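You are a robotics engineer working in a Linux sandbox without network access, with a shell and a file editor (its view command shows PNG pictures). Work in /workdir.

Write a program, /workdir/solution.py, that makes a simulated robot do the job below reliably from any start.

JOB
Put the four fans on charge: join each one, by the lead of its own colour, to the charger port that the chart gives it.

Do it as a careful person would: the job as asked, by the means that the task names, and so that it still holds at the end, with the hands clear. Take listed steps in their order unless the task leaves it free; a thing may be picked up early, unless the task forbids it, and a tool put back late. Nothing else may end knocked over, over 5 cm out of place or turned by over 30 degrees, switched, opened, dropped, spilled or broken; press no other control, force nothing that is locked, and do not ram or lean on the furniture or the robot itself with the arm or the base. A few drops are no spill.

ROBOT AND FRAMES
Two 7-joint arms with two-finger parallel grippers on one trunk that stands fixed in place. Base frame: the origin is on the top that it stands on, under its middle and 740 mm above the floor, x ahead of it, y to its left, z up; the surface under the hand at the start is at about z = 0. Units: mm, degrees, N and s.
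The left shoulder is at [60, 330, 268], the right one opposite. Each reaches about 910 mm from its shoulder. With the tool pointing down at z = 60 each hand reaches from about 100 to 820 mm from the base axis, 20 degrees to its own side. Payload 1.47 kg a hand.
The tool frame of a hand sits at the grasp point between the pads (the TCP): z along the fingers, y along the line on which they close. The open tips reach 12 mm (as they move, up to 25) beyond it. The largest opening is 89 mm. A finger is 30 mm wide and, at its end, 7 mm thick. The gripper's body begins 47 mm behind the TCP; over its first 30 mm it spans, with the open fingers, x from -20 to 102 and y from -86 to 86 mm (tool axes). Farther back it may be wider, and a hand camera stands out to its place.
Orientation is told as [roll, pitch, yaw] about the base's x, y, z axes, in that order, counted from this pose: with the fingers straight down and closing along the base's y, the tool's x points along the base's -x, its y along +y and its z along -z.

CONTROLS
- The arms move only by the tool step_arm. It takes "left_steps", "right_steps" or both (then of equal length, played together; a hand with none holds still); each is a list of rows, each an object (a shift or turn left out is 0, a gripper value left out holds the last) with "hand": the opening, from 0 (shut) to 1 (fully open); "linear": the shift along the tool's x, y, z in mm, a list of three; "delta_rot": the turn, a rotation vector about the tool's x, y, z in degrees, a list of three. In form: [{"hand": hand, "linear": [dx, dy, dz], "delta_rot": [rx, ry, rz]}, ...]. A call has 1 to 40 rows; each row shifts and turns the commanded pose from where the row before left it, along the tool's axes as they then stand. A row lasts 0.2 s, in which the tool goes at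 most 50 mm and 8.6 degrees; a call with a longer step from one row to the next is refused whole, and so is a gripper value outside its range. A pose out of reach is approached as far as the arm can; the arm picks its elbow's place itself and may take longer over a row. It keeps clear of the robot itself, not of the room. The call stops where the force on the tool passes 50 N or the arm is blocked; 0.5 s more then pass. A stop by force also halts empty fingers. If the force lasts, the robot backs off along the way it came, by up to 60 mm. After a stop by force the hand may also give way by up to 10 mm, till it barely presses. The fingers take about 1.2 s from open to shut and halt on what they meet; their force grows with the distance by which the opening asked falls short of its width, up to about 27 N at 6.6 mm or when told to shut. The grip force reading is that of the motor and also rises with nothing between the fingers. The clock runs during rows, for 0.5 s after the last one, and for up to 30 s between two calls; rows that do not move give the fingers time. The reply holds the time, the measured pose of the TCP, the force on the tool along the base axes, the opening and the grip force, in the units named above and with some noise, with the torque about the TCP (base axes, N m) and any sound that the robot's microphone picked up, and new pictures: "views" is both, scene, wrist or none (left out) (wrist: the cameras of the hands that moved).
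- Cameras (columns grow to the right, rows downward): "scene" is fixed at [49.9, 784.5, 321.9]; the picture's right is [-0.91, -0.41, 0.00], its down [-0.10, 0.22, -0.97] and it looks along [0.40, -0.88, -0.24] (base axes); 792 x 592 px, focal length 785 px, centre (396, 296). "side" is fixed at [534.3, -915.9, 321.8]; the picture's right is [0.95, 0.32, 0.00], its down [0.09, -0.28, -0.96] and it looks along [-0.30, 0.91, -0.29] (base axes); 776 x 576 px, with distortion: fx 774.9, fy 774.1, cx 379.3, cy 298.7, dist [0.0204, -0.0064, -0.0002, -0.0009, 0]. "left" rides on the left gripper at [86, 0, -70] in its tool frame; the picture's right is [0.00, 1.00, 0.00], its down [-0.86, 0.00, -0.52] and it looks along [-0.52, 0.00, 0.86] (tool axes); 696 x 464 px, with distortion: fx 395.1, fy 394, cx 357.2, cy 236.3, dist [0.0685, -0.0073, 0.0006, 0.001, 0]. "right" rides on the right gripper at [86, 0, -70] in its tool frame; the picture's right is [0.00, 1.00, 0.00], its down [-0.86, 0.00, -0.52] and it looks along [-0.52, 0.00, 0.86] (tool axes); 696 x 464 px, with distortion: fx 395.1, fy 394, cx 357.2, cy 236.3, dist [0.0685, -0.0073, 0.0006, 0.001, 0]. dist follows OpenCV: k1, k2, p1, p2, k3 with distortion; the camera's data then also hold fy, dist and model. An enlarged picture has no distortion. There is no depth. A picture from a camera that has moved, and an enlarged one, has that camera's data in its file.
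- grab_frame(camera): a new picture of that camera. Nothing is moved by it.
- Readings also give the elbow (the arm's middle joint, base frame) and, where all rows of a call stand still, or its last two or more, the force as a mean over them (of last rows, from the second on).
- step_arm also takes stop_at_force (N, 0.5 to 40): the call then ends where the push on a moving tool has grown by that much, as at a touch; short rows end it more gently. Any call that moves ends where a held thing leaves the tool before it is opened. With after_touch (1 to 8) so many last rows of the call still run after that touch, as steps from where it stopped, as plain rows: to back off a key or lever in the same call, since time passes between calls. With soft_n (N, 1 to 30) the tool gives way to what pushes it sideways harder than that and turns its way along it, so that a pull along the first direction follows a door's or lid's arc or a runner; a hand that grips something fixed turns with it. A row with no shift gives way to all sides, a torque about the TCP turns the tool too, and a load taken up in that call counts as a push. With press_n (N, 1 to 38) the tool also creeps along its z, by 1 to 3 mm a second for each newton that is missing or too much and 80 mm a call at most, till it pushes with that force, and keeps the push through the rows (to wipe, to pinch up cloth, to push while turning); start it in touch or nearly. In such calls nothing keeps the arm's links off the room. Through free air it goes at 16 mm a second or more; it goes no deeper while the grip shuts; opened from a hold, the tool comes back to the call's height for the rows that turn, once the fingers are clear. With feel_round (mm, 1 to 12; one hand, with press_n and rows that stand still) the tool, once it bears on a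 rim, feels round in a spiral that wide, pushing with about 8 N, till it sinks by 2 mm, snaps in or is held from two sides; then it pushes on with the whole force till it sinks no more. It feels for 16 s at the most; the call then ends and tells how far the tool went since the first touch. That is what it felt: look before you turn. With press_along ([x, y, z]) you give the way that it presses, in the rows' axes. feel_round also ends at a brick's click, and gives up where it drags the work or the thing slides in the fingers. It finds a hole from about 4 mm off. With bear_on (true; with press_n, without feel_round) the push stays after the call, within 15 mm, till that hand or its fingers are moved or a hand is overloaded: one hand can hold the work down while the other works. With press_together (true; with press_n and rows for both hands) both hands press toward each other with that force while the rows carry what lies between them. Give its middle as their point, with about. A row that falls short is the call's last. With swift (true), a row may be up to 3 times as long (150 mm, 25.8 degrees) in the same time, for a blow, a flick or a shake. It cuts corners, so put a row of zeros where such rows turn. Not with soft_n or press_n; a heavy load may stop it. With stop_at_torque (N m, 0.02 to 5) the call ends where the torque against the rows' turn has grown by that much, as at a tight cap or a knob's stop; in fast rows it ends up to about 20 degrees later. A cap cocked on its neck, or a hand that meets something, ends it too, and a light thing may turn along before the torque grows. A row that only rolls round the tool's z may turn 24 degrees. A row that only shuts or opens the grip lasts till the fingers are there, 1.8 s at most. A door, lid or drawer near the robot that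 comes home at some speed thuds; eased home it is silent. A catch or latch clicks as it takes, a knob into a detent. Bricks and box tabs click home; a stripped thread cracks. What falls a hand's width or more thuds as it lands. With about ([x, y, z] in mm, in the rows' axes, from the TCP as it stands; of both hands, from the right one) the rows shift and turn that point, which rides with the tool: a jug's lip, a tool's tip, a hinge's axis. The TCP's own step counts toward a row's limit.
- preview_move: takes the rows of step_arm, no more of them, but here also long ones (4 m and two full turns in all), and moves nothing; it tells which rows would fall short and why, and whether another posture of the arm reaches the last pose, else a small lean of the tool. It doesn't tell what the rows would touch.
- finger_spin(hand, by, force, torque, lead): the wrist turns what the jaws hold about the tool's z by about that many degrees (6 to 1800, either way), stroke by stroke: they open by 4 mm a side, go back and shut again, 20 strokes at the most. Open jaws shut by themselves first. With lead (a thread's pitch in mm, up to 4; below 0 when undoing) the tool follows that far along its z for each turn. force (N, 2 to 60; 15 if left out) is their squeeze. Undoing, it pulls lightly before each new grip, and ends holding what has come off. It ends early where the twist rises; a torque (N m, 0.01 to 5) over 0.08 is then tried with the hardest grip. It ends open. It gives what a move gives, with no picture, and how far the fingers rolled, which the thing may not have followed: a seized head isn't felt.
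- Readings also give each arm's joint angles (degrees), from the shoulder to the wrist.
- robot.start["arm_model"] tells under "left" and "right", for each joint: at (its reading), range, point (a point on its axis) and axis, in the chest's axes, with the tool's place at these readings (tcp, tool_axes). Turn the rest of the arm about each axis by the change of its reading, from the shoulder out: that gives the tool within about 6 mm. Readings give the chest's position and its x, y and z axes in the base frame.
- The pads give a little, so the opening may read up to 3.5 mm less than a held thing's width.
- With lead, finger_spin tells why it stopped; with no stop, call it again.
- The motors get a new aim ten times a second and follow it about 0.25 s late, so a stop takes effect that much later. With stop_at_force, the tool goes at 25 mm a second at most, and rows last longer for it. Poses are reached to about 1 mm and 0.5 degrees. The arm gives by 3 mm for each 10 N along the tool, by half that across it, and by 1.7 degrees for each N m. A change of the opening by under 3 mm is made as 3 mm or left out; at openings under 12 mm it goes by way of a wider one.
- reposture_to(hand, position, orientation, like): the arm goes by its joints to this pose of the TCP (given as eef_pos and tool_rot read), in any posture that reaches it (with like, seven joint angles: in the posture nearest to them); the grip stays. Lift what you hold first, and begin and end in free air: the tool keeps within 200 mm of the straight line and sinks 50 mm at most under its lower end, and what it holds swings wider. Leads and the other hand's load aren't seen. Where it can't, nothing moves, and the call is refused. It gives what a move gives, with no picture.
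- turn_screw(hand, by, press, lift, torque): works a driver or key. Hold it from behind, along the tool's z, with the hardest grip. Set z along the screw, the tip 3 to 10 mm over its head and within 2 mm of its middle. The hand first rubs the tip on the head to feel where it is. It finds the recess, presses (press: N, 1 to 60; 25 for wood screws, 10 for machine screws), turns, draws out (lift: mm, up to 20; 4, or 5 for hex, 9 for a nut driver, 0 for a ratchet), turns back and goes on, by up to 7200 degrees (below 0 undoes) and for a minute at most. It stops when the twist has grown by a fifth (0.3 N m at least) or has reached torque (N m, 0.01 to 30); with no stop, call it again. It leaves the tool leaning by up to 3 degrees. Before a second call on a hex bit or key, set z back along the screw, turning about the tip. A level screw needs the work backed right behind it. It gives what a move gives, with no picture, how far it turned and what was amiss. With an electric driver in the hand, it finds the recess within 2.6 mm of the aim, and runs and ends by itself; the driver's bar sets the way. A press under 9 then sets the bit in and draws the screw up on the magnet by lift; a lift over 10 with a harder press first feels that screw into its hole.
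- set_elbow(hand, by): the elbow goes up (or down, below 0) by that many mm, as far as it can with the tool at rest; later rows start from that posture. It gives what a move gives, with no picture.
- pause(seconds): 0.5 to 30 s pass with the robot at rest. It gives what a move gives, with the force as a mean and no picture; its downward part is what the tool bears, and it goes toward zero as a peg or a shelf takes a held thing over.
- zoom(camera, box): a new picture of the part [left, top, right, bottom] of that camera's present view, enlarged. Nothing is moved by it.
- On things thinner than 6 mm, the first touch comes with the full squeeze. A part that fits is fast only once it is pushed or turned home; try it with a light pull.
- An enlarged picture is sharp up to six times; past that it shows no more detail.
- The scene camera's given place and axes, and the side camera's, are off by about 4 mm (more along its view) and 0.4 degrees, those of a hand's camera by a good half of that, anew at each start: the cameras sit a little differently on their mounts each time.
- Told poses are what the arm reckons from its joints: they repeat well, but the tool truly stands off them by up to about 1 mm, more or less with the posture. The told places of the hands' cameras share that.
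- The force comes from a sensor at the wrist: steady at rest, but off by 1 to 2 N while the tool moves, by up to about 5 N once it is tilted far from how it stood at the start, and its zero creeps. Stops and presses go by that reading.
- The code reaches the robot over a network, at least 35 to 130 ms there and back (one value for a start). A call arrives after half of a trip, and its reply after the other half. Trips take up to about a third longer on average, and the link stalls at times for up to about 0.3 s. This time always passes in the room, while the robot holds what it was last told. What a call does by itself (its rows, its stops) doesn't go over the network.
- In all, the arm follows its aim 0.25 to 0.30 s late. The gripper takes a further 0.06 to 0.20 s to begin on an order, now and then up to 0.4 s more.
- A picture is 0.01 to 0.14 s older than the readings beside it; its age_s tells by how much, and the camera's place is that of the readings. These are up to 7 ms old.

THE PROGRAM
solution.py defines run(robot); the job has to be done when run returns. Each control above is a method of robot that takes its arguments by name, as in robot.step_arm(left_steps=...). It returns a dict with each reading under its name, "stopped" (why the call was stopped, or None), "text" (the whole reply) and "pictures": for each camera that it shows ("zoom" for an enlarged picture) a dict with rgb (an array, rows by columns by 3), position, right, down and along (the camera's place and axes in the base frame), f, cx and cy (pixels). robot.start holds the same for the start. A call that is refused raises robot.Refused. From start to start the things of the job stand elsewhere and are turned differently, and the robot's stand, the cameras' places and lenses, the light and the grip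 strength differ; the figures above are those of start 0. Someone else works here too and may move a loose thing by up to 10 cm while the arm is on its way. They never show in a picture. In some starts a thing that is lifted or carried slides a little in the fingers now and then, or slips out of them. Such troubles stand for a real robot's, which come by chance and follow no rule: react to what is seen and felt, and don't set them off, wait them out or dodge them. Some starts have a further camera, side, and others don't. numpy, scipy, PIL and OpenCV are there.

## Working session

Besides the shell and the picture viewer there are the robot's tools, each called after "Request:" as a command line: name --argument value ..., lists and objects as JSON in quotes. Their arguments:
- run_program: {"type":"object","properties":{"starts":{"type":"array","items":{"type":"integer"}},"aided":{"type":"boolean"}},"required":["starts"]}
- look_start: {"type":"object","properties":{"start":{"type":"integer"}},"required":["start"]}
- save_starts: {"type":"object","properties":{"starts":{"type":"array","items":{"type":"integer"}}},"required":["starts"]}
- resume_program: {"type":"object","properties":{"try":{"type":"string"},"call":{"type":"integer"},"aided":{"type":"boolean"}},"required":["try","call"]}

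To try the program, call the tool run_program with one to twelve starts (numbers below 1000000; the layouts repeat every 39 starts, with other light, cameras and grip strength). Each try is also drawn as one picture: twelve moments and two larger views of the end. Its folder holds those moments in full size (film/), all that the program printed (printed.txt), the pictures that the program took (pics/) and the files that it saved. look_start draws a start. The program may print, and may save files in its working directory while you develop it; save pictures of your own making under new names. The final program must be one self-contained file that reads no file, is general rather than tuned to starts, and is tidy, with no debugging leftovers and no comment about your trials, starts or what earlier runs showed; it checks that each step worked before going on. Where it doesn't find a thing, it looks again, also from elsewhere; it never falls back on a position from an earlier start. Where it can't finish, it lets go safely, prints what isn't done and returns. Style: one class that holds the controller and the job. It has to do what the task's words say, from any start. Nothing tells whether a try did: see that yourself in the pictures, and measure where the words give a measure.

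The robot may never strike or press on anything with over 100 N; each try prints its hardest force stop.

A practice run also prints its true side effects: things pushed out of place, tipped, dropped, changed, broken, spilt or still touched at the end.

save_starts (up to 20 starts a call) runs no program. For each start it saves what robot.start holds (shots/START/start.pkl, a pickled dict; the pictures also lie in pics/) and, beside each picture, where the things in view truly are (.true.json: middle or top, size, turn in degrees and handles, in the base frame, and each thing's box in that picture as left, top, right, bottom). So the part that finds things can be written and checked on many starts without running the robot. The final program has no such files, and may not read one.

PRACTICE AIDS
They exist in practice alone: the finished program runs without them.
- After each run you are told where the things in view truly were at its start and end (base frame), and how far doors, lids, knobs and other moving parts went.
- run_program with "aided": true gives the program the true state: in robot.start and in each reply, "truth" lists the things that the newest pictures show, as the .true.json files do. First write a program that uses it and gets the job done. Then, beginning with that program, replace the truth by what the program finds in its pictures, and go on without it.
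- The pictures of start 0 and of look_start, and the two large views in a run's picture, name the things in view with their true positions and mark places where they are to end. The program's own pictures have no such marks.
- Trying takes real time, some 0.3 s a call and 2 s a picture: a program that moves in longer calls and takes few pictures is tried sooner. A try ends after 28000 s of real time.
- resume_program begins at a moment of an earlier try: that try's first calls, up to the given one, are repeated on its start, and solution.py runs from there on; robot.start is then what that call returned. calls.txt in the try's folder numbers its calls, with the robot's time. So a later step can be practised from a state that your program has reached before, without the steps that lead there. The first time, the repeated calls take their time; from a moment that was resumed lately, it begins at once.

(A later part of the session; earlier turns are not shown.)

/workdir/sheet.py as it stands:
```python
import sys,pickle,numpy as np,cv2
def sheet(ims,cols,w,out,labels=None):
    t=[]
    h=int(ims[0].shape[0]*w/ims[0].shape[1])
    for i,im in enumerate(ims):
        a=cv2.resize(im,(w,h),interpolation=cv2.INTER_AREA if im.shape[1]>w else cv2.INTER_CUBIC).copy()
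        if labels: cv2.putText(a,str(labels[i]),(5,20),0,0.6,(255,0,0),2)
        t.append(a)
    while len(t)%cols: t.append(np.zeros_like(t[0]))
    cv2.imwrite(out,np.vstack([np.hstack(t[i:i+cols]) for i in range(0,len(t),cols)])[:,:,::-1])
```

View /workdir/v/o.png

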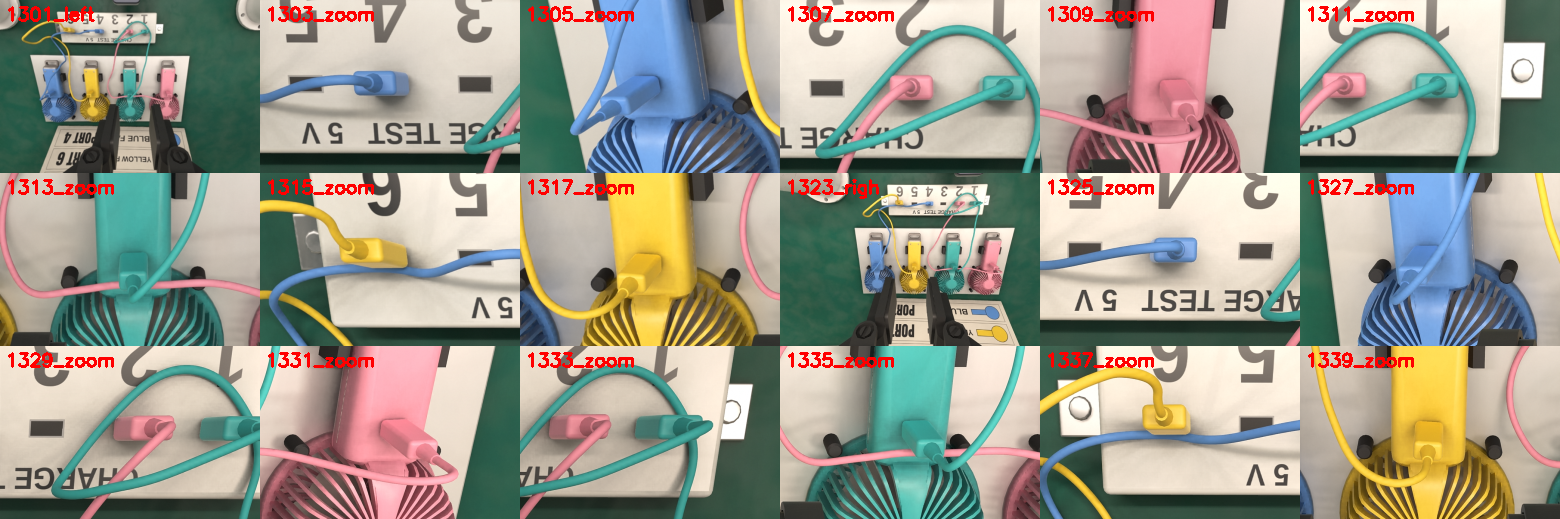

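```bash
cd /workdir; python - <<'E'
import cv2,glob
from sheet import sheet
d='runs/034_start328/pics/'
sel=[d+x+'_zoom.png' for x in ['1256','1259','1262','1265','1315','1337']]
sheet([cv2.imread(f)[:,:,::-1] for f in sel],3,560,'v/o.png',[f.split('/')[-1][:9] for f in sel])
E
```

```text
(no output)
```

View /workdir/v/o.png

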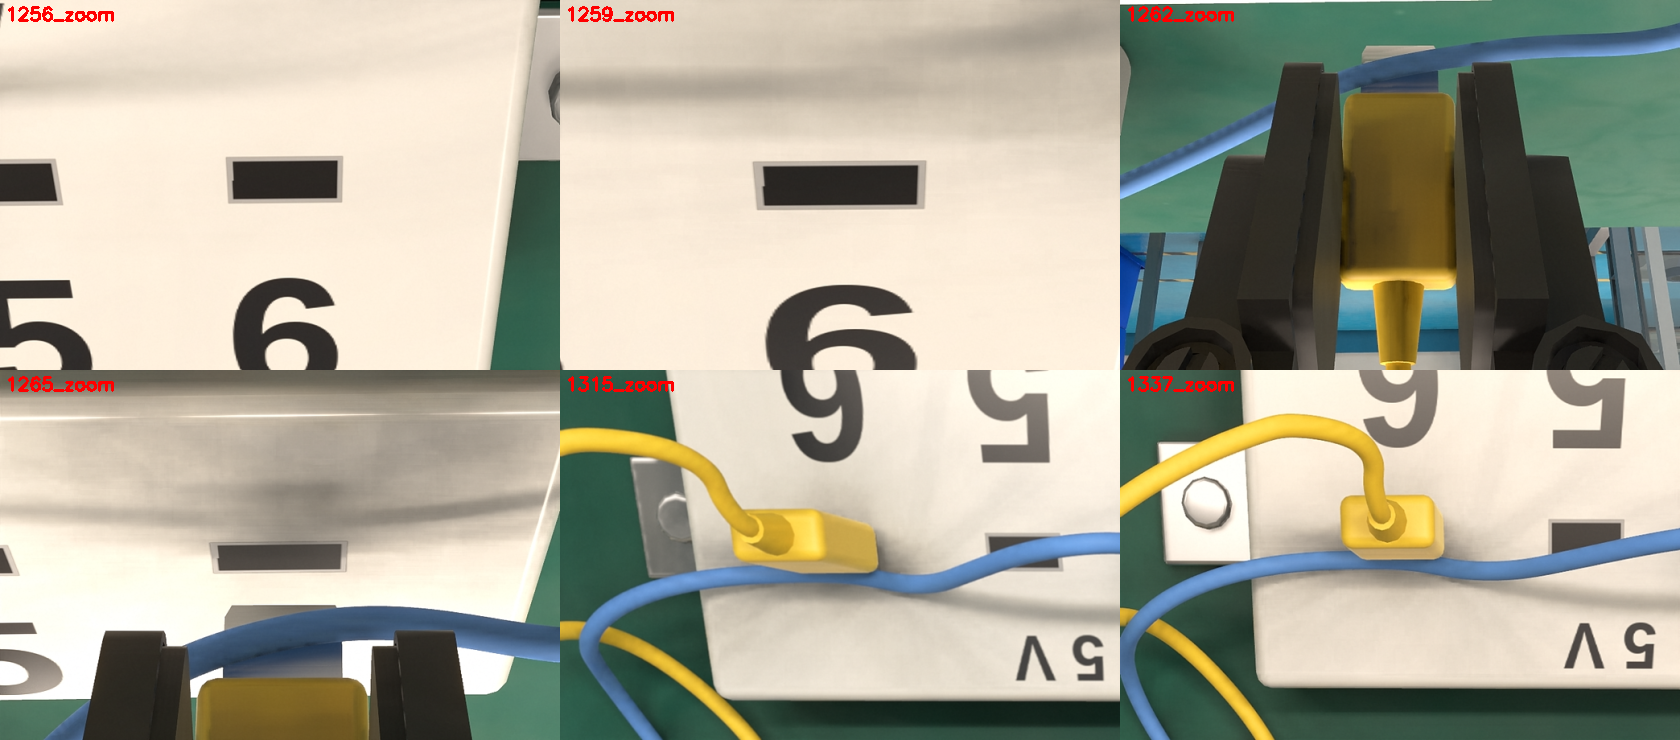

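```bash
cd /workdir; sed -n 1670,2088p solution.py
```

```text
    def set_down(self):
        """Lowers what is held until it touches, and lets it go."""
        held, hand = self.held, self.held.hand
        now = self.pose(hand)
        drops = np.arange(0.0, 400, 3)
        blocked = self.hand_room(now.place - np.outer(drops, UP), now.axes, held.across + 9) < 0
        self.glide(hand, raised(now, -min(drops[blocked].min(initial=400), now.place[2])), step=3, stop_at_force=4)
        self.lift(hand, 1.5)
        self.let_go()

    def let_go(self, back=0.0):
        """Opens the fingers, draws them back along themselves and lifts the hand."""
        held, self.held = self.held, None
        self.set_opening(held.hand, held.across + 9)
        withdrawn = shifted(self.pose(held.hand), [0, 0, -back])
        self.glide(held.hand, withdrawn, step=15)
        self.glide(held.hand, raised(withdrawn, PICK_HOVER), step=25)

    # -----------------------------------------------------------------------------------------
    # Putting a plug in

    def over(self, socket, height, offset=(0.0, 0.0)):
        """The tool's pose that has the held plug so high over its home, turned as it is now.

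        The offset is given aside and along the camera's depth.
        """
        axes, held = self.pose(self.held.hand).axes, shifted(self.held, [0, -offset[0], -offset[1]])
        return raised(max(seated_tools(socket, held), key=lambda tool: np.trace(axes.T @ tool.axes)), height)

    def locate(self, socket):
        """The socket where the lines of sight to its slot meet; whether it was seen, and seen with no lead on it."""
        hand, sights, found, crossed, clear = self.held.hand, [], socket, False, False
        for height, aside in ((SOCKET_HOVER, 0), (40, 0), (75, 25), (75, -25)):
            if self.glide(hand, shifted(self.over(found, height), [0, aside, 0]), stop_at_force=10):
                return changed(socket, seen=False, crossed=False)
            reach = 4 if any(sight.support > 0.85 for sight in sights) else 12
            view = self.close_up(hand, found.place, reach + 12)
            slot = find_slot(view, found, reach)
            covered = bool(leads_on(view, slot or found))
            crossed, clear = crossed or covered, clear or bool(slot and slot.support > 0.85 and not covered)
            log("   slot", slot and (slot.place, np.degrees(heading_of(slot.axes[:, 0])).round(1), slot.contrast.round(2), slot.support.round(2)), covered)  # DEBUG
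            if slot:
                sights.append(changed(slot, ray=unit(slot.place - view.place)))
                best = max(sights, key=lambda sight: sight.support)
                sights = [sight for sight in sights if np.linalg.norm(sight.place - best.place) < 3]
                found = changed(slot if slot.support > 0.85 else found, place=meeting_point(sights, socket.place))
            if clear and sum(sight.support for sight in sights) > 1.65:
                break
        log("   socket", found.place, crossed and not clear)  # DEBUG
        self.glide(hand, self.over(found, 40), stop_at_force=10)
        return changed(found, seen=bool(sights), crossed=crossed and not clear)

    def nose_over(self, socket, height, offset=(0.0, 0.0)):
        """The tool's pose that has the held plug's nose so high over the socket's rim."""
        return self.over(socket, PLUGS[socket.kind].nose + height, offset)

    def free_run(self, socket, height, way, most):
        """How far this way the nose can go from this height over the slot, as a shift."""
        start, runs = self.nose_over(socket, height), np.arange(0.0, most + 1, 2)
        shifts = runs[:, None] * way
        room = np.minimum(self.hand_room(start.place + shifts, start.axes, self.held.across),
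                          distance_to(self.obstacles(), socket.place + shifts + UP * (8 + height)) - 7)
        return way * np.clip(runs[room < 0].min(initial=np.inf) - 2, 0, most)

    def sweep(self, socket, angle):
        """Draws the plug's nose just over the slot along this line, to push off a lead that lies on it."""
        hand, skim = self.held.hand, self.nose_over(socket, 0)
        run = max((self.free_run(socket, 1, way * level(angle), 30) for way in (1, -1)), key=np.linalg.norm)
        start = moved(skim, self.free_run(socket, 1, -np.sign(run @ level(angle)) * level(angle), 12))
        self.settle(hand, raised(start, 10))
        touched = self.glide(hand, raised(start, -2.5), step=1, stop_at_force=2.5)
        height = self.pose(hand).place[2] - skim.place[2] + 1.0 if touched else 1.0
        self.glide(hand, raised(start, height), still=2)
        self.glide(hand, moved(skim, run + UP * height), step=3, stop_at_force=4)
        log("   sweep", run, touched, height, self.pose(hand).place - skim.place, self.force(hand))  # DEBUG
        self.lift(hand, 12)

    def stir(self, socket):
        """Takes the nose once round the slot, to push away a lead that would be pinched under the plug."""
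        hand, skim = self.held.hand, self.nose_over(socket, 1.5)
        runs = [self.free_run(socket, 1.5, socket.axes @ level(angle), 12) for angle in np.radians([90, 180, 270, 0, 90])]
        self.settle(hand, self.nose_over(socket, NOSE_HOVER))
        for shift in [np.zeros(3), *runs, np.zeros(3)]:
            if self.glide(hand, moved(skim, shift), step=3, stop_at_force=4):
                log("   stir stopped", shift, self.pose(hand).place - skim.place)  # DEBUG
                break
        self.lift(hand, NOSE_HOVER - 1.5)

    def leads_under(self, socket):
        """Brings the nose just over the slot; tells the colours of the leads that then lie in the plug's way."""
        self.settle(self.held.hand, self.nose_over(socket, NOSE_HOVER))
        view = self.close_up(self.held.hand, socket.place, 20)
        slot = find_slot(view, socket, 5) or socket
        log("      own", leads_on(view, slot), socket.kind == "small" and own_lead_on(view, slot))  # DEBUG
        return leads_on(view, slot) | ({socket.colour} if socket.kind == "small" and own_lead_on(view, slot) else set())

    def come_down(self, socket):
        """Brings the nose just over the slot and clears that; tells the colours of the leads that stay on it.

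        If the plug's own lead falls there, the plug comes down beside it and then across, so that it trails.
        """
        hand, low = self.held.hand, self.nose_over(socket, NOSE_HOVER)
        end = self.place_of(other_end(self.held.key), self.held.as_it_lay.place)
        asides = [self.free_run(socket, NOSE_HOVER + 2, socket.axes @ level(angle), 70)
                  for angle in np.radians([90, -90, 135, -135, 45, -45])]
        asides = sorted((aside for aside in asides if np.linalg.norm(aside) > 25), key=lambda aside: aside @ (socket.place - end))
        for aside in [None, *asides[:4]]:
            if aside is not None:
                beside = moved(low, aside + UP * 2)
                self.glide(hand, self.over(socket, SOCKET_HOVER), stop_at_force=10)
                if not self.in_straight_reach(hand, [beside])[0]:
                    continue
                log("   aside", aside)  # DEBUG
                if self.glide(hand, moved(self.over(socket, SOCKET_HOVER), aside), stop_at_force=6) or self.glide(hand, beside, stop_at_force=6):
                    continue
            if socket.kind == "large" and not self.leads_under(socket):
                return set()
            self.stir(socket)
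            leads = self.leads_under(socket)
            if socket.colour not in leads:
                break
        return leads

    def feed(self, depth, unloaded, line=None):
        """Moves the held plug down by so much while giving way sideways; tells the push on it then.

        The arm bends aside under the push, which would cock a plug that has entered its socket; so
        the tool is steered back over the line, a place that it had, if one is given.
        """
        hand, now = self.held.hand, self.pose(self.held.hand)
        give = np.clip(0.2 * (self.force(hand) - unloaded), -0.7, 0.7)
        if line is not None:
            give = np.clip(give + 1.2 * (line - now.place), -1.2, 1.2)
        self.glide(hand, moved(now, [give[0], give[1], -depth]), still=2)
        log("      feed", depth, self.pose(hand).place - self.aim.place, self.force(hand) - unloaded, "SNAP" * self.heard("snap"))  # DEBUG
        return (self.force(hand) - unloaded)[2]

    def ease_off(self, unloaded, height=-np.inf):
        """Draws the hand back until it hardly pushes and is above the height; tells the push that is left."""
        hand = self.held.hand
        push = (self.force(hand) - unloaded)[2]
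        for _ in range(20):
            if push < 1.5 and self.pose(hand).place[2] > height:
                break
            push = self.feed(-np.clip(0.3 * push, 2.0 if np.isfinite(height) else 1.0, 4.0), unloaded)
        return push

    def press_home(self, unloaded, line):
        """Takes a plug that is in its socket short of home higher up, and pushes it the rest of the way."""
        hand, jam = self.held.hand, self.jammed[self.held.key]
        for regrip, limit in ((False, 4.0), (True, SEATING_FORCE + 6 * (not jam.snapped))):
            if regrip:
                self.set_opening(hand, self.held.across + 4)
                self.lift(hand, 3)
                self.set_opening(hand, 0)
            for _ in range(25):
                if self.feed(1.0, unloaded, line) > limit or self.heard("snap"):
                    break
            home, lowest = self.heard("snap") or regrip and jam.snapped, self.pose(hand).place[2]
            jam.snapped |= home
            self.ease_off(unloaded)
            log("   pressed", regrip, home, self.pose(hand).place[2] - lowest, self.pose(hand).place - jam.tool.place)  # DEBUG
            if home and self.pose(hand).place[2] - lowest < MOST_REBOUND:
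                del self.jammed[self.held.key]
                return

    def push(self, socket, offset, height, rim_error):
        """Feels from this height over the rim whether the nose enters, and if so pushes it home.

        A socket yields under the nose and its rim does not. Tells whether the plug is in, whether
        something lay in its way, and how high over the rim it first met anything.
        """
        hand, rim = self.held.hand, self.nose_over(socket, 0, offset)
        self.aim = self.over(socket, 0)  # DEBUG
        if self.settle(hand, raised(rim, height)):
            return False, True, height
        unloaded, pushes, heights, snapped, line = self.force(hand), [0.0], [height], False, None
        log("   push", offset, self.pose(hand).place - self.aim.place)  # DEBUG

        def height_at(push):
            return np.interp(push, np.maximum.accumulate(pushes), heights)

        while not snapped and pushes[-1] < SEATING_FORCE and heights[-1] > -15 and len(pushes) < 55:
            if line is None and pushes[-1] > PROBING_FORCE:
                if height_at(2.0) - height_at(PROBING_FORCE) < 1.0 or height_at(2.0) > rim_error:
                    break
                line = self.pose(hand).place
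            pushes.append(self.feed(2.0 if heights[-1] > 3 and max(pushes) < 1 else 1.0, unloaded, line))
            heights.append(self.pose(hand).place[2] - rim.place[2])
            snapped = self.heard("snap")
        met, stiff = height_at(2.0), max(pushes) >= SEATING_FORCE
        left = self.ease_off(unloaded, -np.inf if snapped else rim.place[2] + max(met, 0) + 1)
        rebound = self.pose(hand).place[2] - rim.place[2] - heights[-1]
        log("   pushed", offset, snapped, met, met - height_at(PROBING_FORCE), max(pushes), heights[-1], self.pose(hand).place - self.aim.place, left)  # DEBUG
        caught = not snapped and max(pushes) > 14 and left < -1.0
        if caught or snapped and rebound > MOST_REBOUND:
            self.jammed[self.held.key] = changed(self.held, tool=self.pose(hand), snapped=snapped)
            self.press_home(unloaded, line)
        return snapped or caught, met > rim_error or stiff and met - heights[-1] > 2.5, met

    def seat(self, socket, rim_error):
        """Feels for the slot around where it was seen; tells whether the plug is in, or else was blocked."""
        hand, height = self.held.hand, NOSE_HOVER
        for probe in PROBES + [0, self.depth_error[hand]]:
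            is_in, blocked, met = self.push(socket, probe, height, rim_error)
            if is_in:
                found = (self.pose(hand).place - self.over(socket, 0).place) @ compose(self.pose(hand), self.held).axes[:, 2]
                self.depth_error[hand] += 0.6 * np.clip(found - self.depth_error[hand], -2, 2)
                log("   depth", found, self.depth_error)  # DEBUG
            if is_in or blocked:
                return is_in
            height = max(met, 0) + 2
        self.picture(hand)  # DEBUG
        raise Setback("it did not find its way in")

    def insert(self, key):
        """Takes the held plug to its socket, clears that if need be, pushes the plug home and lets go."""
        held, hand = self.held, self.held.hand
        self.check_hold()
        if not self.travel(hand, *joined(self.seat_postures(hand, held, held.grip))):
            raise Setback("its socket could not be reached")
        patient = self.balked.count(key) < 2
        for swept in range(MOST_SWEEPS + 1):
            socket, anyhow = self.locate(self.sockets[key]), swept == MOST_SWEEPS and not patient
            if socket.seen and (anyhow or not socket.crossed):
                self.check_hold()
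                leads = self.come_down(socket)
                if patient and key[0] in leads:
                    break
                if (anyhow or leads <= {key[0]}) and self.seat(socket, 1.2 + 0.6 * swept):
                    self.sockets[key] = socket
                    self.seated.add(key)
                    return self.let_go(WITHDRAWAL)
            if swept == MOST_SWEEPS or not (socket.seen or socket.crossed):
                break
            for angle in (45, 135):
                self.sweep(socket, heading_of(socket.axes[:, 0]) + np.radians(angle + 45 * swept))
        if socket.seen or socket.crossed:
            self.balked.append(key)
            raise Setback("a lead kept lying on its socket")
        self.put_back()
        self.survey([key[0]] if key[1] == "small" else [], charger=key[1] == "large")
        raise Setback("its socket was not where it had been")

    def press_again(self, key):
        """Comes back to a plug that stayed short of home, the way that the hand left it, and pushes it once more."""
        jam = self.jammed[key]
        hand, opening, withdrawn = jam.hand, jam.across + 9, shifted(jam.tool, [0, 0, -WITHDRAWAL])
        self.go_home(other_hand(hand))
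        self.set_opening(hand, opening)
        if not self.travel(hand, *self.postures(hand, raised(withdrawn, PICK_HOVER), opening, PICK_HOVER)):
            return
        self.aim = jam.tool  # DEBUG
        self.held = jam
        if not (self.glide(hand, withdrawn, stop_at_force=6) or self.settle(hand, jam.tool)):
            unloaded = self.force(hand)
            self.set_opening(hand, 0)
            self.press_home(unloaded, self.pose(hand).place)
        self.let_go(WITHDRAWAL)

    def put_back(self):
        """Takes the held plug back to where it was picked, and lays it down near there."""
        hand = self.held.hand
        self.lift(hand, max(170 - self.pose(hand).place[2], 0))
        self.travel(hand, self.held.posture[None], np.zeros(1))
        self.lay_down()

    # -----------------------------------------------------------------------------------------
    # The job

    def bring_out(self, key, plug):
        """Lays a plug that lies awkwardly or out of sight elsewhere, taking it by any grip or by its lead.

        A loose lead whose plug is out of sight may hang over another, so it is lifted clear first.
        """
        def things():
            if plug:
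                yield from (plug, neck_of(plug))
            yield from self.pieces_of_lead(key)

        for thing in things():
            if not self.went_wrong(thing):
                self.mishaps.append(body_middle(thing))
                with suppress(Awkward):
                    self.take(key, thing)
                    if plug is None and self.anchor(key) is None:
                        self.glide(self.held.hand, raised(self.pose(self.held.hand), 250), step=5, stop_at_force=4)
                    self.lay_down()
                    if plug is None:
                        del self.last_seen[key]
                    return
        self.mishaps.clear()

    def connect(self, key):
        """Makes one attempt to put the plug into its socket."""
        self.jammed.pop(key, None)
        plug = self.search(key)
        try:
            if plug is None:
                raise Awkward("it was not found")
            self.take(key, plug, for_socket=True)
        except Awkward as why:
            log("   awkward", why)  # DEBUG
            self.bring_out(key, plug)
            raise
        self.insert(key)

    def inspect(self):
        """Looks at the sockets, and counts a plug as loose again if its slot shows; after a pop it looks until one does."""
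        middle = np.mean([socket.place for socket in self.sockets.values()], 0)
        for count, (aside, slant) in enumerate(((60, 20), (-60, 20), (170, 5), (-170, 5), (0, 32))):
            point = middle + [70, aside, 0]
            hand = hand_near(point)
            if (count < 2 or self.popped) and self.look_at(hand, point, 420, slant=np.radians(slant)):
                for key in sorted(self.seated):
                    view = self.close_up(hand, self.sockets[key].place, 30)
                    log("   inspect", key, slot_shows(view, self.sockets[key]))  # DEBUG
                    if slot_shows(view, self.sockets[key]):
                        self.seated.remove(key)
                        self.popped = False
        self.popped = False

    def ways_in(self, key, seated):
        """How many hands can easily put the plug in while these others are in their sockets."""
        self.seated, before = seated, self.seated
        plug = lying_plug(*key, True, np.zeros(3), 0.0)
        count = sum(any((joined(self.seat_postures(hand, plug, grip))[1] < EASY_COST).any() for grip in seating_grips(plug))
                    for hand in HANDS)
        self.seated = before
        return count

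    def covered_leads(self, middle):
        """The colours of the leads that mostly lie under others, on both sides of the fans' middle."""
        burden = Counter()
        for side in (1, -1):
            x, y = max(middle[0] - 100, 200), middle[1] + side * 330
            hand = hand_near((x, y))
            view = self.look_over(hand, x, y)
            places = [place for place in meeting_places(view) if self.in_plain_view(view, place)] if view else []
            for place in places[:8]:
                found = crossings(self.close_up(hand, place, 30), place)
                log("   crossing", place, found)  # DEBUG
                for upper, lower in found:
                    burden.update({upper: -1, lower: 1})
        return set(+burden)

    def order_of_leads(self):
        """The colours in their order.

        First come those that the other plugs would shut out, then those that no lead lies on; among
        them first those that would be hemmed in, and then the inner fans.
        """
        middle = np.mean([fan.place for fan in self.fans.values()], 0)
        covered, ways = self.covered_leads(middle), dict.fromkeys(COLOURS, len(HANDS))
        for key in self.sockets:
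            count = self.ways_in(key, set(self.sockets) - {key})
            if count < ways[key[0]] and count < self.ways_in(key, set()):
                ways[key[0]] = count
        log("ways", ways, covered)  # DEBUG
        return sorted(COLOURS, key=lambda colour: (ways[colour] > 0, colour in covered, ways[colour],
                                                   np.linalg.norm(self.fans[colour].place - middle)))

    def connect_all(self, setbacks):
        """Joins lead after lead, each at its fan first; a stubborn plug has to wait for the others."""
        order = self.order_of_leads()
        log("order", order)  # DEBUG
        while True:
            keys = [key for key in self.sockets if key not in self.seated and len(setbacks[key]) < MOST_ATTEMPTS]
            if not keys:
                return
            key = min(keys, key=lambda key: (len(setbacks[key]) // 4, order.index(key[0]), key[1] == "large"))
            log("==", key, self.calls, self.state["time"], time.process_time())  # DEBUG
            try:
                self.connect(key)
                setbacks[key].append("it came out again")
            except Exception as why:
                log("SETBACK", key, why)  # DEBUG
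                if not isinstance(why, Setback): import traceback; traceback.print_exc(file=sys.stdout)  # DEBUG
                setbacks[key].append(str(why))
                with suppress(Setback):
                    if self.held:
                        self.put_back()
            all_in = len(self.seated) == len(self.sockets)
            for key in list(self.jammed) if all_in else []:
                with suppress(Setback):
                    self.press_again(key)
            if all_in or self.popped:
                self.inspect()

    def run(self):
        setbacks = {(colour, kind): [] for colour in COLOURS for kind in PLUGS}
        try:
            for hand in HANDS:
                self.calibrate(hand)
            self.survey(COLOURS, charger=True)
            self.connect_all(setbacks)
        except Exception as why:
            print(f"Stopped: {why}.")
            import traceback; traceback.print_exc(file=sys.stdout)  # DEBUG
            with suppress(Setback):
                if self.held:
                    self.set_down()
        except KeyboardInterrupt:  # DEBUG
            return print("TIMEOUT", [(c[0] + k[0], (c, k) in self.seated, [w[:18] for w in r]) for (c, k), r in setbacks.items() if len(r) > 1 or (c, k) not in self.seated])  # DEBUG
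        for hand in HANDS:
            self.go_home(hand)
        for (colour, kind), reasons in setbacks.items():
            if (colour, kind) not in self.seated:
                print(f"Not done: the {kind} {colour} plug is not in its socket; {(reasons or ['it was not tried'])[-1]}.")
            elif (colour, kind) in self.jammed:
                print(f"Not done: the {kind} {colour} plug is caught in its socket short of home.")
        if len(self.seated) == len(setbacks) and not self.jammed:
            print("All four fans are on charge.")
        print([(c[0] + k[0], r[:-1]) for (c, k), r in setbacks.items() if len(r) > 1])  # DEBUG


def run(robot):
    FanCharging(robot).run()
```

```bash
cd /workdir; grep -n "stir" -r src_v*/d_job.py | head -40; grep -c "stir stopped" runs/03[0-4]*/log.txt | grep -v ":0"; cat rp.py
```

```text
src_v6/d_job.py:424:    def stir(self, socket):
src_v6/d_job.py:431:                log("   stir stopped", shift, self.pose(hand).place - skim.place)  # DEBUG
src_v6/d_job.py:465:            self.stir(socket)
src_v7/d_job.py:443:    def stir(self, socket):
src_v7/d_job.py:450:                log("   stir stopped", shift, self.pose(hand).place - skim.place)  # DEBUG
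src_v7/d_job.py:484:            self.stir(socket)
src_v8/d_job.py:450:    def stir(self, socket):
src_v8/d_job.py:457:                log("   stir stopped", shift, self.pose(hand).place - skim.place)  # DEBUG
src_v8/d_job.py:491:            self.stir(socket)
src_v9/d_job.py:455:    def stir(self, socket):
src_v9/d_job.py:462:                log("   stir stopped", shift, self.pose(hand).place - skim.place)  # DEBUG
src_v9/d_job.py:495:            self.stir(socket)
runs/032_start133/log.txt:1
runs/032_start140/log.txt:1
runs/032_start177/log.txt:1
runs/032_start289/log.txt:2
runs/033_start200/log.txt:5
# replay of a run's pictures as views
import glob,json,re,cv2,numpy as np,solution as S
def pics(run):
    d='runs/'+run
    fs=[f for f in sorted(glob.glob(d+'/pics/*.png'),key=lambda f:int(f.split('/')[-1].split('_')[0])) if not f.split('/')[-1].startswith('000')]
    L=open(d+'/log.txt').read().split('\n'); k=0; key=None; gains={}
    for l in L:
        if l.startswith('mount'): gains[l.split()[1]]=np.float32(re.findall(r'\[(.*?)\]',l)[-1].split())
    for i,l in enumerate(L):
        if l.startswith('=='): key=tuple(re.findall(r"'(\w+)'",l))
        if l.startswith('      pic'):
            if k>=len(fs): return
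            hand=l.split()[2]; rest=l.split('cam ')[1]; j=rest.index(']')+1
            nxt=next((x for x in L[i+1:] if not x.startswith('      #')),'')
            yield S.Record(file=fs[k],hand=hand,place=np.array(eval(rest[:j])),axes=np.array(eval(rest[j:])),key=key,next=nxt,gains=gains.get(hand,np.ones(3,np.float32)),line=i)
            k+=1
def view(p,gain=1.0):
    j=json.load(open(p.file[:-3]+'json')); j['rgb']=cv2.imread(p.file)[:,:,::-1]
    j.setdefault('right',[1,0,0]); j.setdefault('along',[0,0,1]); j.setdefault('position',[0,0,0])
    v=S.as_view(j); rgb=np.minimum(v.rgb*np.float32(gain),1)
    return S.changed(v,rgb=np.minimum(rgb*p.gains,p.gains.min()),place=p.place,axes=p.axes)
def level(run,hand):
    im=cv2.imread(f'runs/{run}/pics/000_{hand}.png'); hsv=cv2.cvtColor(im,cv2.COLOR_BGR2HSV)
    m=(hsv[...,0]>70)&(hsv[...,0]<88)&(hsv[...,1]>90)
    return np.median(im[m][:,1])
```

```bash
cd /workdir; sed -n 318,412p solution.py; sed -n 700,945p solution.py
```

```text
    mask = ((hue - low) % 360 < high - low) & (saturation > COLOURS[colour].saturation) & (value > 0.15)
    if colour == "pink":
        mask |= (green > 0.75) & (np.minimum(red, blue) > 1.045 * green)
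    if colour == "blue":
        mask |= (value > 0.85) & (blue > 1.04 * green) & (red > 0.5 * green) & (red < 0.82 * green)
    return mask


def white_mask(rgb):
    top = rgb.max(-1)
    grey = (rgb.min(-1) > 0.8 * top) & (top > 0.25)
    return grey & (top > 0.6 * np.percentile(top[grey], 90)) if grey.any() else grey


def disc(radius):
    size = 2 * int(round(radius)) + 1
    return cv2.getStructuringElement(cv2.MORPH_ELLIPSE, (size, size))


def match_shape(mask, points, covers, reach, margin, headings):
    """The best place and heading of a flat shape on a rectified mask, and a score of at most 1.

    covers(x, y) tells the shape's footprint, which lies within the reach; around it, a band as
    wide as the margin has to be bare.
    """
    step = np.linalg.norm(points[0, 1] - points[0, 0])
    xs, ys = grid((reach + margin,) * 2, step)
    best = Record(score=-np.inf)
    for heading in headings:
        cos, sin = np.cos(heading), np.sin(heading)
        inside = covers(xs * cos + ys * sin, ys * cos - xs * sin)
        band = cv2.dilate(inside.astype(np.uint8), disc(margin / step)).astype(bool) & ~inside
        weights = (inside / inside.sum() - band / band.sum()).astype(np.float32)
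        scores = cv2.filter2D(mask.astype(np.float32), -1, weights, borderType=cv2.BORDER_CONSTANT)
        at = np.unravel_index(scores.argmax(), scores.shape)
        if scores[at] > best.score:
            best = Record(score=float(scores[at]), place=points[at], heading=heading)
    return best


def edge_offsets(signal, pixels, normals, reach):
    """How far along its normal from each pixel the signal falls most steeply, and how steeply."""
    steps = np.arange(-np.ceil(reach) - 2, np.ceil(reach) + 2.1, 0.5)
    profiles = sample(signal, pixels[:, None] + steps[:, None] * normals[:, None])
    fall = -gaussian_filter1d(profiles, 2.0, axis=1, order=1, mode="nearest")
    at = fall[:, 4:-4].argmax(1) + 4
    before, peak, after = (fall[np.arange(len(at)), at + i] for i in (-1, 0, 1))
    bend = np.minimum(before - 2 * peak + after, -1e-9)
    return steps[at] + 0.5 * np.clip(0.5 * (before - after) / bend, -0.5, 0.5), peak


def fit_outline(views, signal_of, outline, place, axes, spread, reaches):
    """Moves a rigid model until its outline lies where the pictures' signal falls; tells its new pose.

    outline(eye) gives points of the outline as seen from the eye, each with a second point just
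    beside it that has the model to its right; all in the model's frame. spread is how far the
    model may be off (three shifts, three turns) and the reaches (mm) narrow the search in turn.
    "support" is the share of the outline that has found an edge.
    """
    def pixels_of(view, local, change):
        return project(view, place + (change[:3] + local @ turn(change[3:]).T) @ axes.T)

    def misfit_in(view, signal, start, reach):
        local, beside = outline(((view.place - place) @ axes - start[:3]) @ turn(start[3:]))
        size = pixel_size(view, place + local.mean(0) @ axes.T)
        pixels = pixels_of(view, local, start)
        normals = unit(pixels_of(view, beside, start) - pixels) @ [[0, -1], [1, 0]]
        offsets, strength = edge_offsets(signal, pixels, normals, max(reach / size, 1.5))
        seen = in_picture(view, pixels, 3) & (strength > max(0.2 * np.percentile(strength, 75), 0.002))
        targets, slack = pixels + offsets[:, None] * normals, max(reach / size / 4, 0.4)

        def misfit(change):
            misses = ((pixels_of(view, local, change) - targets) * normals).sum(1) / slack
            return np.where(seen, np.sign(misses) * np.sqrt(np.log1p(misses ** 2)), 2.0)
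        return misfit

    signals = [cv2.GaussianBlur(signal_of(view.rgb), (0, 0), 0.7) for view in views]
    spread, change = np.array(spread, float), np.zeros(6)
    for reach in reaches:
        misfits = [misfit_in(view, signal, change, reach) for view, signal in zip(views, signals)]
        solved = least_squares(lambda scaled: np.concatenate([misfit(scaled * spread) for misfit in misfits] + [scaled]),
                               change / spread, method="lm")
        change = solved.x * spread
    support = (np.abs(solved.fun[:-6]) < 1.2).mean()
    return Record(place=place + axes @ change[:3], axes=axes @ turn(change[3:]), support=support)


def along_segments(starts, ends, spacing):
    """Points along the segments, and for each a point a little farther on."""
    points, beside = [], []
    for start, end in zip(starts, ends):
        count = max(int(np.linalg.norm(end - start) / spacing), 1)
        points.append(start + (np.arange(count)[:, None] + 0.5) / count * (end - start))
        beside.append(points[-1] + 0.2 * unit(end - start))
    return np.vstack(points), np.vstack(beside)

def fit_askew(views, guess):
    """A plug that its lead may have rolled or propped up, in the pose that the fingers will roll it to."""
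    fits = [fit_plug(views, changed(guess, axes=guess.axes @ turn([roll, 0, 0])), [3, 3, 3, 0.3, 0.15, 0.1],
                     [3.5, 1.8, 1.0, 0.6], in_glare(views[0], guess)) for roll in (0.0, -0.6, 0.6)]
    fit = max(fits, key=lambda fit: fit.support + 0.05 * (fit is fits[0]))
    way = fit.axes[:, 0] * [1, 1, abs(fit.axes[2, 0]) > 0.035]
    flat = guess.flat == (abs(fit.axes[2, 2]) > abs(fit.axes[2, 1]))
    plug = changed(lying_plug(guess.colour, guess.kind, flat, fit.place, 0.0), axes=frame(way, UP), support=fit.support)
    middle, resting = body_middle(fit), np.abs(plug.axes[2]) @ [BODY_LENGTH, 0, plug.height] / 2
    plug.raw = np.degrees(np.arcsin(fit.axes[2, :2])), middle[2] - resting  # DEBUG
    if middle[2] < resting + 2.5:
        middle = at_height(views[0], middle, resting)
    return changed(plug, place=middle + plug.axes[:, 0] * BODY_LENGTH / 2)


def plug_covers(x, y):
    """The footprint of a plug of middling width with its boot, about the middle of its body."""
    behind = -BODY_LENGTH / 2 - x
    return (((np.abs(x) < BODY_LENGTH / 2) & (np.abs(y) < 7.0))
            | ((behind >= 0) & (behind < BOOT_LENGTH + 6) & (np.abs(y) < 3.3 - behind / 10)))


def lead_mask(flat, colour):
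    """Where a lead is in a view rectified to mm; glare leaves only the rim of a plug coloured."""
    mask = np.uint8(colour_mask(flat, colour))
    washed_out = cv2.morphologyEx(mask, cv2.MORPH_CLOSE, disc(10)) & (flat.min(-1) > 0.55)
    return cv2.morphologyEx(mask | washed_out, cv2.MORPH_CLOSE, disc(1))


def plug_shapes(view, colour, middle, half):
    """The places and headings of the patches of this colour that are shaped like a plug."""
    flat, points = rectify(view, np.append(middle[:2], BODY_THICKNESS * 0.75), np.eye(3), half, 1.0)
    mask = lead_mask(flat, colour)
    thick = cv2.morphologyEx(mask, cv2.MORPH_OPEN, disc(3))
    _, labels, stats, centres = cv2.connectedComponentsWithStats(thick)
    for label, (column, row) in enumerate(centres.astype(int)):
        if not label or stats[label, cv2.CC_STAT_AREA] > 1500:
            continue
        near = np.s_[max(row - 60, 0):row + 61, max(column - 60, 0):column + 61]
        left = labels[near] == label
        while left.sum() > 90:
            own = mask[near] & cv2.dilate(left.astype(np.uint8), disc(18))
            shape = match_shape(own, points[near], plug_covers, 30, 4, np.radians(np.arange(0, 360, 8)))
            x, y, _ = np.moveaxis((points[near] - shape.place) @ upright(shape.heading), -1, 0)
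            body = (np.abs(x + 4) < 22) & (np.abs(y) < 11)
            if shape.score < 0.35 or not (left & body).any():
                break
            yield shape
            left &= ~body
            mask[near][body] = 0


def find_plugs(view, colour, kinds, middle, half):
    """The plugs of this colour and these kinds on the bench, within the half sizes of the middle.

    On their sides the kinds look alike, and the first of them is assumed.
    """
    found = []
    for shape in plug_shapes(view, colour, middle, half):
        size = pixel_size(view, shape.place)
        guesses = [(kind, True) for kind in kinds] + [(kinds[0], False)]
        fits = [fit_lying(view, lying_plug(colour, kind, flat, shape.place, shape.heading)) for kind, flat in guesses]
        best = max(fits, key=lambda fit: fit.support + 0.1 * fit.flat)
        best.all = np.array([f.support for f in fits])  # DEBUG
        ends = project(view, best.place - np.outer([0, BODY_LENGTH], best.axes[:, 0]))
        if best.support > 0.55 and in_picture(view, ends, 6 / size).all():
            found.append(best)
    return found


def coloured_points(view, colours):
    """Points of the bench that are hidden from the camera by things of these colours."""
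    flat, points = rectify(view, seen_middle(view, CORD_THICKNESS), np.eye(3), (380, 400), 1.5)
    mask = np.any([colour_mask(flat, colour) for colour in colours], 0)
    return points[cv2.medianBlur(mask.astype(np.uint8), 3) > 0]


def bench_masks(view, middle, half, step):
    """Where each colour is on the bench, and its points. The fringe of blue on green would pass for teal."""
    flat, points = rectify(view, middle, np.eye(3), half, step)
    masks = {colour: np.uint8(colour_mask(flat, colour)) for colour in COLOURS}
    masks["teal"] &= 1 - cv2.dilate(masks["blue"], disc(4))
    return {colour: cv2.medianBlur(mask, 3) for colour, mask in masks.items()}, points


def meeting_places(view):
    """Places on the bench where things of two colours meet."""
    masks, points = bench_masks(view, seen_middle(view, CORD_THICKNESS), (280, 340), 1.0)
    meeting = sum(cv2.dilate(mask, disc(5)) for mask in masks.values()) > 1
    columns, rows = cv2.connectedComponentsWithStats(np.uint8(meeting))[3][1:].astype(int).T
    return points[rows, columns]


def crossings(view, place):
    """The colours of the upper and the lower lead of each crossing near the place: the lower has a gap."""
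    step = 0.25
    masks = {colour: cv2.morphologyEx(mask, cv2.MORPH_OPEN, disc(0.75 / step))
             for colour, mask in bench_masks(view, place, (28, 28), step)[0].items()}
    gaps = {colour: cv2.morphologyEx(mask, cv2.MORPH_BLACKHAT, disc(6 / step))
            for colour, mask in masks.items() if mask.sum() * step ** 2 > 80}
    return [(upper, lower) for upper, lower in permutations(gaps, 2) if (gaps[lower] & masks[upper]).sum() * step ** 2 > 3]


def lead_points(views, colour, middle, fan):
    """Points in space that have the lead's colour in all the views, the fan of that colour aside."""
    def off_the_fan(view, points):
        x, y, _ = np.moveaxis((at_height(view, points, FAN_TOP - 12) - fan.place) @ fan.axes, -1, 0)
        return ~np.any([fan_covers(x + dx, y + dy) for dx in (-14, 0, 14) for dy in (-14, 0, 14)], 0)

    masks = []
    for view in views:
        flat, points = rectify(view, np.append(middle[:2], 0), np.eye(3), (330, 330), 1.0)
        masks.append(np.float32(lead_mask(flat, colour) & off_the_fan(view, points)))
    lines = at_height(views[0], points[masks[0] > 0], np.arange(0.0, 130, 1.5)[:, None, None])
    if not lines.size:
        return np.empty((0, 3))
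    agreement = np.ones(lines.shape[:2])
    for view, mask in zip(views[1:], masks[1:]):
        agreement *= sample(cv2.GaussianBlur(mask, (0, 0), 1.5), (at_height(view, lines, 0) - points[0, 0])[..., :2])
    best = agreement.argmax(0)
    return lines[best, np.arange(len(best))][agreement.max(0) > 0.2]


def cord_pieces(points, end):
    """Level pieces of a lead, as things to pinch, each with its distance from the end along the lead."""
    _, kept = np.unique(np.floor(points / 2.5), axis=0, return_index=True)
    points = points[kept]
    tree = cKDTree(points)
    along = dijkstra(tree.sparse_distance_matrix(tree, 11.0).tocsr(), indices=tree.query(end)[1])
    along = np.minimum(along, 100 + 2 * np.linalg.norm(points - end, axis=1))
    pieces = []
    for index in np.argsort(along):
        near = np.array(tree.query_ball_point(points[index], 15.0))
        middle = points[near].mean(0)
        if len(near) < 10 or any(np.linalg.norm(middle - body_middle(piece)) < 14 for piece in pieces):
            continue
        _, spread, (way, _, _) = np.linalg.svd(points[near] - middle, full_matrices=False)
        if spread[0] > 1.5 * spread[1] and abs(way[2]) < 0.5:
            heading = heading_of(way * -np.sign((points[near] - middle) @ way @ (along[near] - along[index]) + 1e-9))
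            pieces.append(Record(place=middle + level(heading) * BODY_LENGTH / 2, axes=upright(heading),
                                 flat=True, across=CORD_THICKNESS, height=CORD_THICKNESS, along=along[index], plug=None))
    return pieces


# ---------------------------------------------------------------------------------------------
# Grips and obstacles

def grip_at(tilt, height, behind):
    """The tool's pose in the frame of a lying thing of this height, pinched with this slant.

    The fingers' lower corner stays just off the bench, so far behind the thing's front face.
    """
    sin, cos = np.sin(tilt), np.cos(tilt)
    axes = frame([sin, 0, cos], [cos, 0, -sin])
    corner = np.array([-behind, 0, 1.0 - height / 2])
    return Record(place=corner + axes @ [FINGER_HALF_WIDTH, 0, -FINGER_TIP], axes=axes, tilt=tilt)


def seating_grips(plug):
    """Grips that leave the front of the plug free for its socket; the best first."""
    return [grip_at(tilt, plug.height, min(2 * FINGER_HALF_WIDTH * np.sin(tilt) + FRONT_LEFT_FREE, REARMOST_GRIP))
            for tilt in SEATING_TILTS]


def carrying_grips(thing):
    """Grips from either end of a thing that only has to be laid elsewhere; the best first."""
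    grips = [grip_at(tilt, thing.height, BODY_LENGTH / 2 + FINGER_HALF_WIDTH * np.sin(tilt) ** 4)
             for tilt in CARRYING_TILTS]
    return [either for grip in grips for either in (grip, compose(ABOUT_FACE, grip))]


def neck_of(plug):
    """The piece of a lying plug's lead just behind its boot, as a thing to pinch."""
    along = BODY_LENGTH + BOOT_LENGTH + 6
    return changed(shifted(plug, [BODY_LENGTH / 2 - along, 0, 0]), across=CORD_THICKNESS, along=along, plug=plug)


def seated_tools(socket, held):
    """The two poses of the tool in which the held plug is home in the socket."""
    face = socket.axes[:, 0 if held.flat else 1]
    return [compose(Record(place=socket.place, axes=frame(-UP, way * face)), inverted(held)) for way in (1, -1)]


def moved(pose, shift):
    return changed(pose, place=pose.place + shift)


def raised(pose, height):
    return moved(pose, UP * height)


def shifted(pose, along_its_axes):
    return moved(pose, pose.axes @ along_its_axes)


def other_hand(hand):
    return HANDS[hand == "left"]


def hand_near(point):
    return HANDS[int(point[1] < 0)]


def other_end(key):
    colour, kind = key
    return colour, "small" if kind == "large" else "large"


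def joined(postures):
    """Several pairs of postures and their costs as one."""
    return [np.concatenate(part) for part in zip(*postures)]


def furniture_solids(fans, ports, chart):
    """The fans on their tray, the charger, and the chart with all that lies behind it."""
    def standing(thing, x, half, top, rounding=0.0):
        middle = (thing.place + thing.axes[:, 0] * x) * [1, 1, 0]
        return prism(middle, [*half, top], thing.axes, rounding)

    solids = []
    for fan in fans:
        solids += [standing(fan, 9, (107, 62), 10), standing(fan, -33, (53, HANDLE_HALF_WIDTH), FAN_TOP),
                   standing(fan, -40, (12, 32), 30)]
        solids += [standing(fan, 58.5, (0, 0), top, radius) for radius, top in ((46, 42), (36, 48), (28, 52))]
    charger = changed(ports[0], place=np.mean([port.place for port in ports], 0))
    solids += [standing(charger, -PORT_OFFSET, CHARGER_HALF, CHARGER_TOP), standing(charger, -PORT_OFFSET, (12, 143), 6)]
    axes = chart_axes(chart.heading)
    solids += [prism(chart.foot + axes @ [0, -CHART_LENGTH / 2, 150], [CHART_HALF_WIDTH, CHART_LENGTH / 2, 150], axes),
               standing(Record(place=chart.foot, axes=upright(chart.heading)), 330, (100, 2000), 2000)]
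    return solids


# ---------------------------------------------------------------------------------------------
# The controller and the job

class Setback(Exception):
    """A step did not work."""


class Awkward(Setback):
    """A thing can't be taken where it lies."""


import time, sys  # DEBUG
def log(*things):  # DEBUG
```

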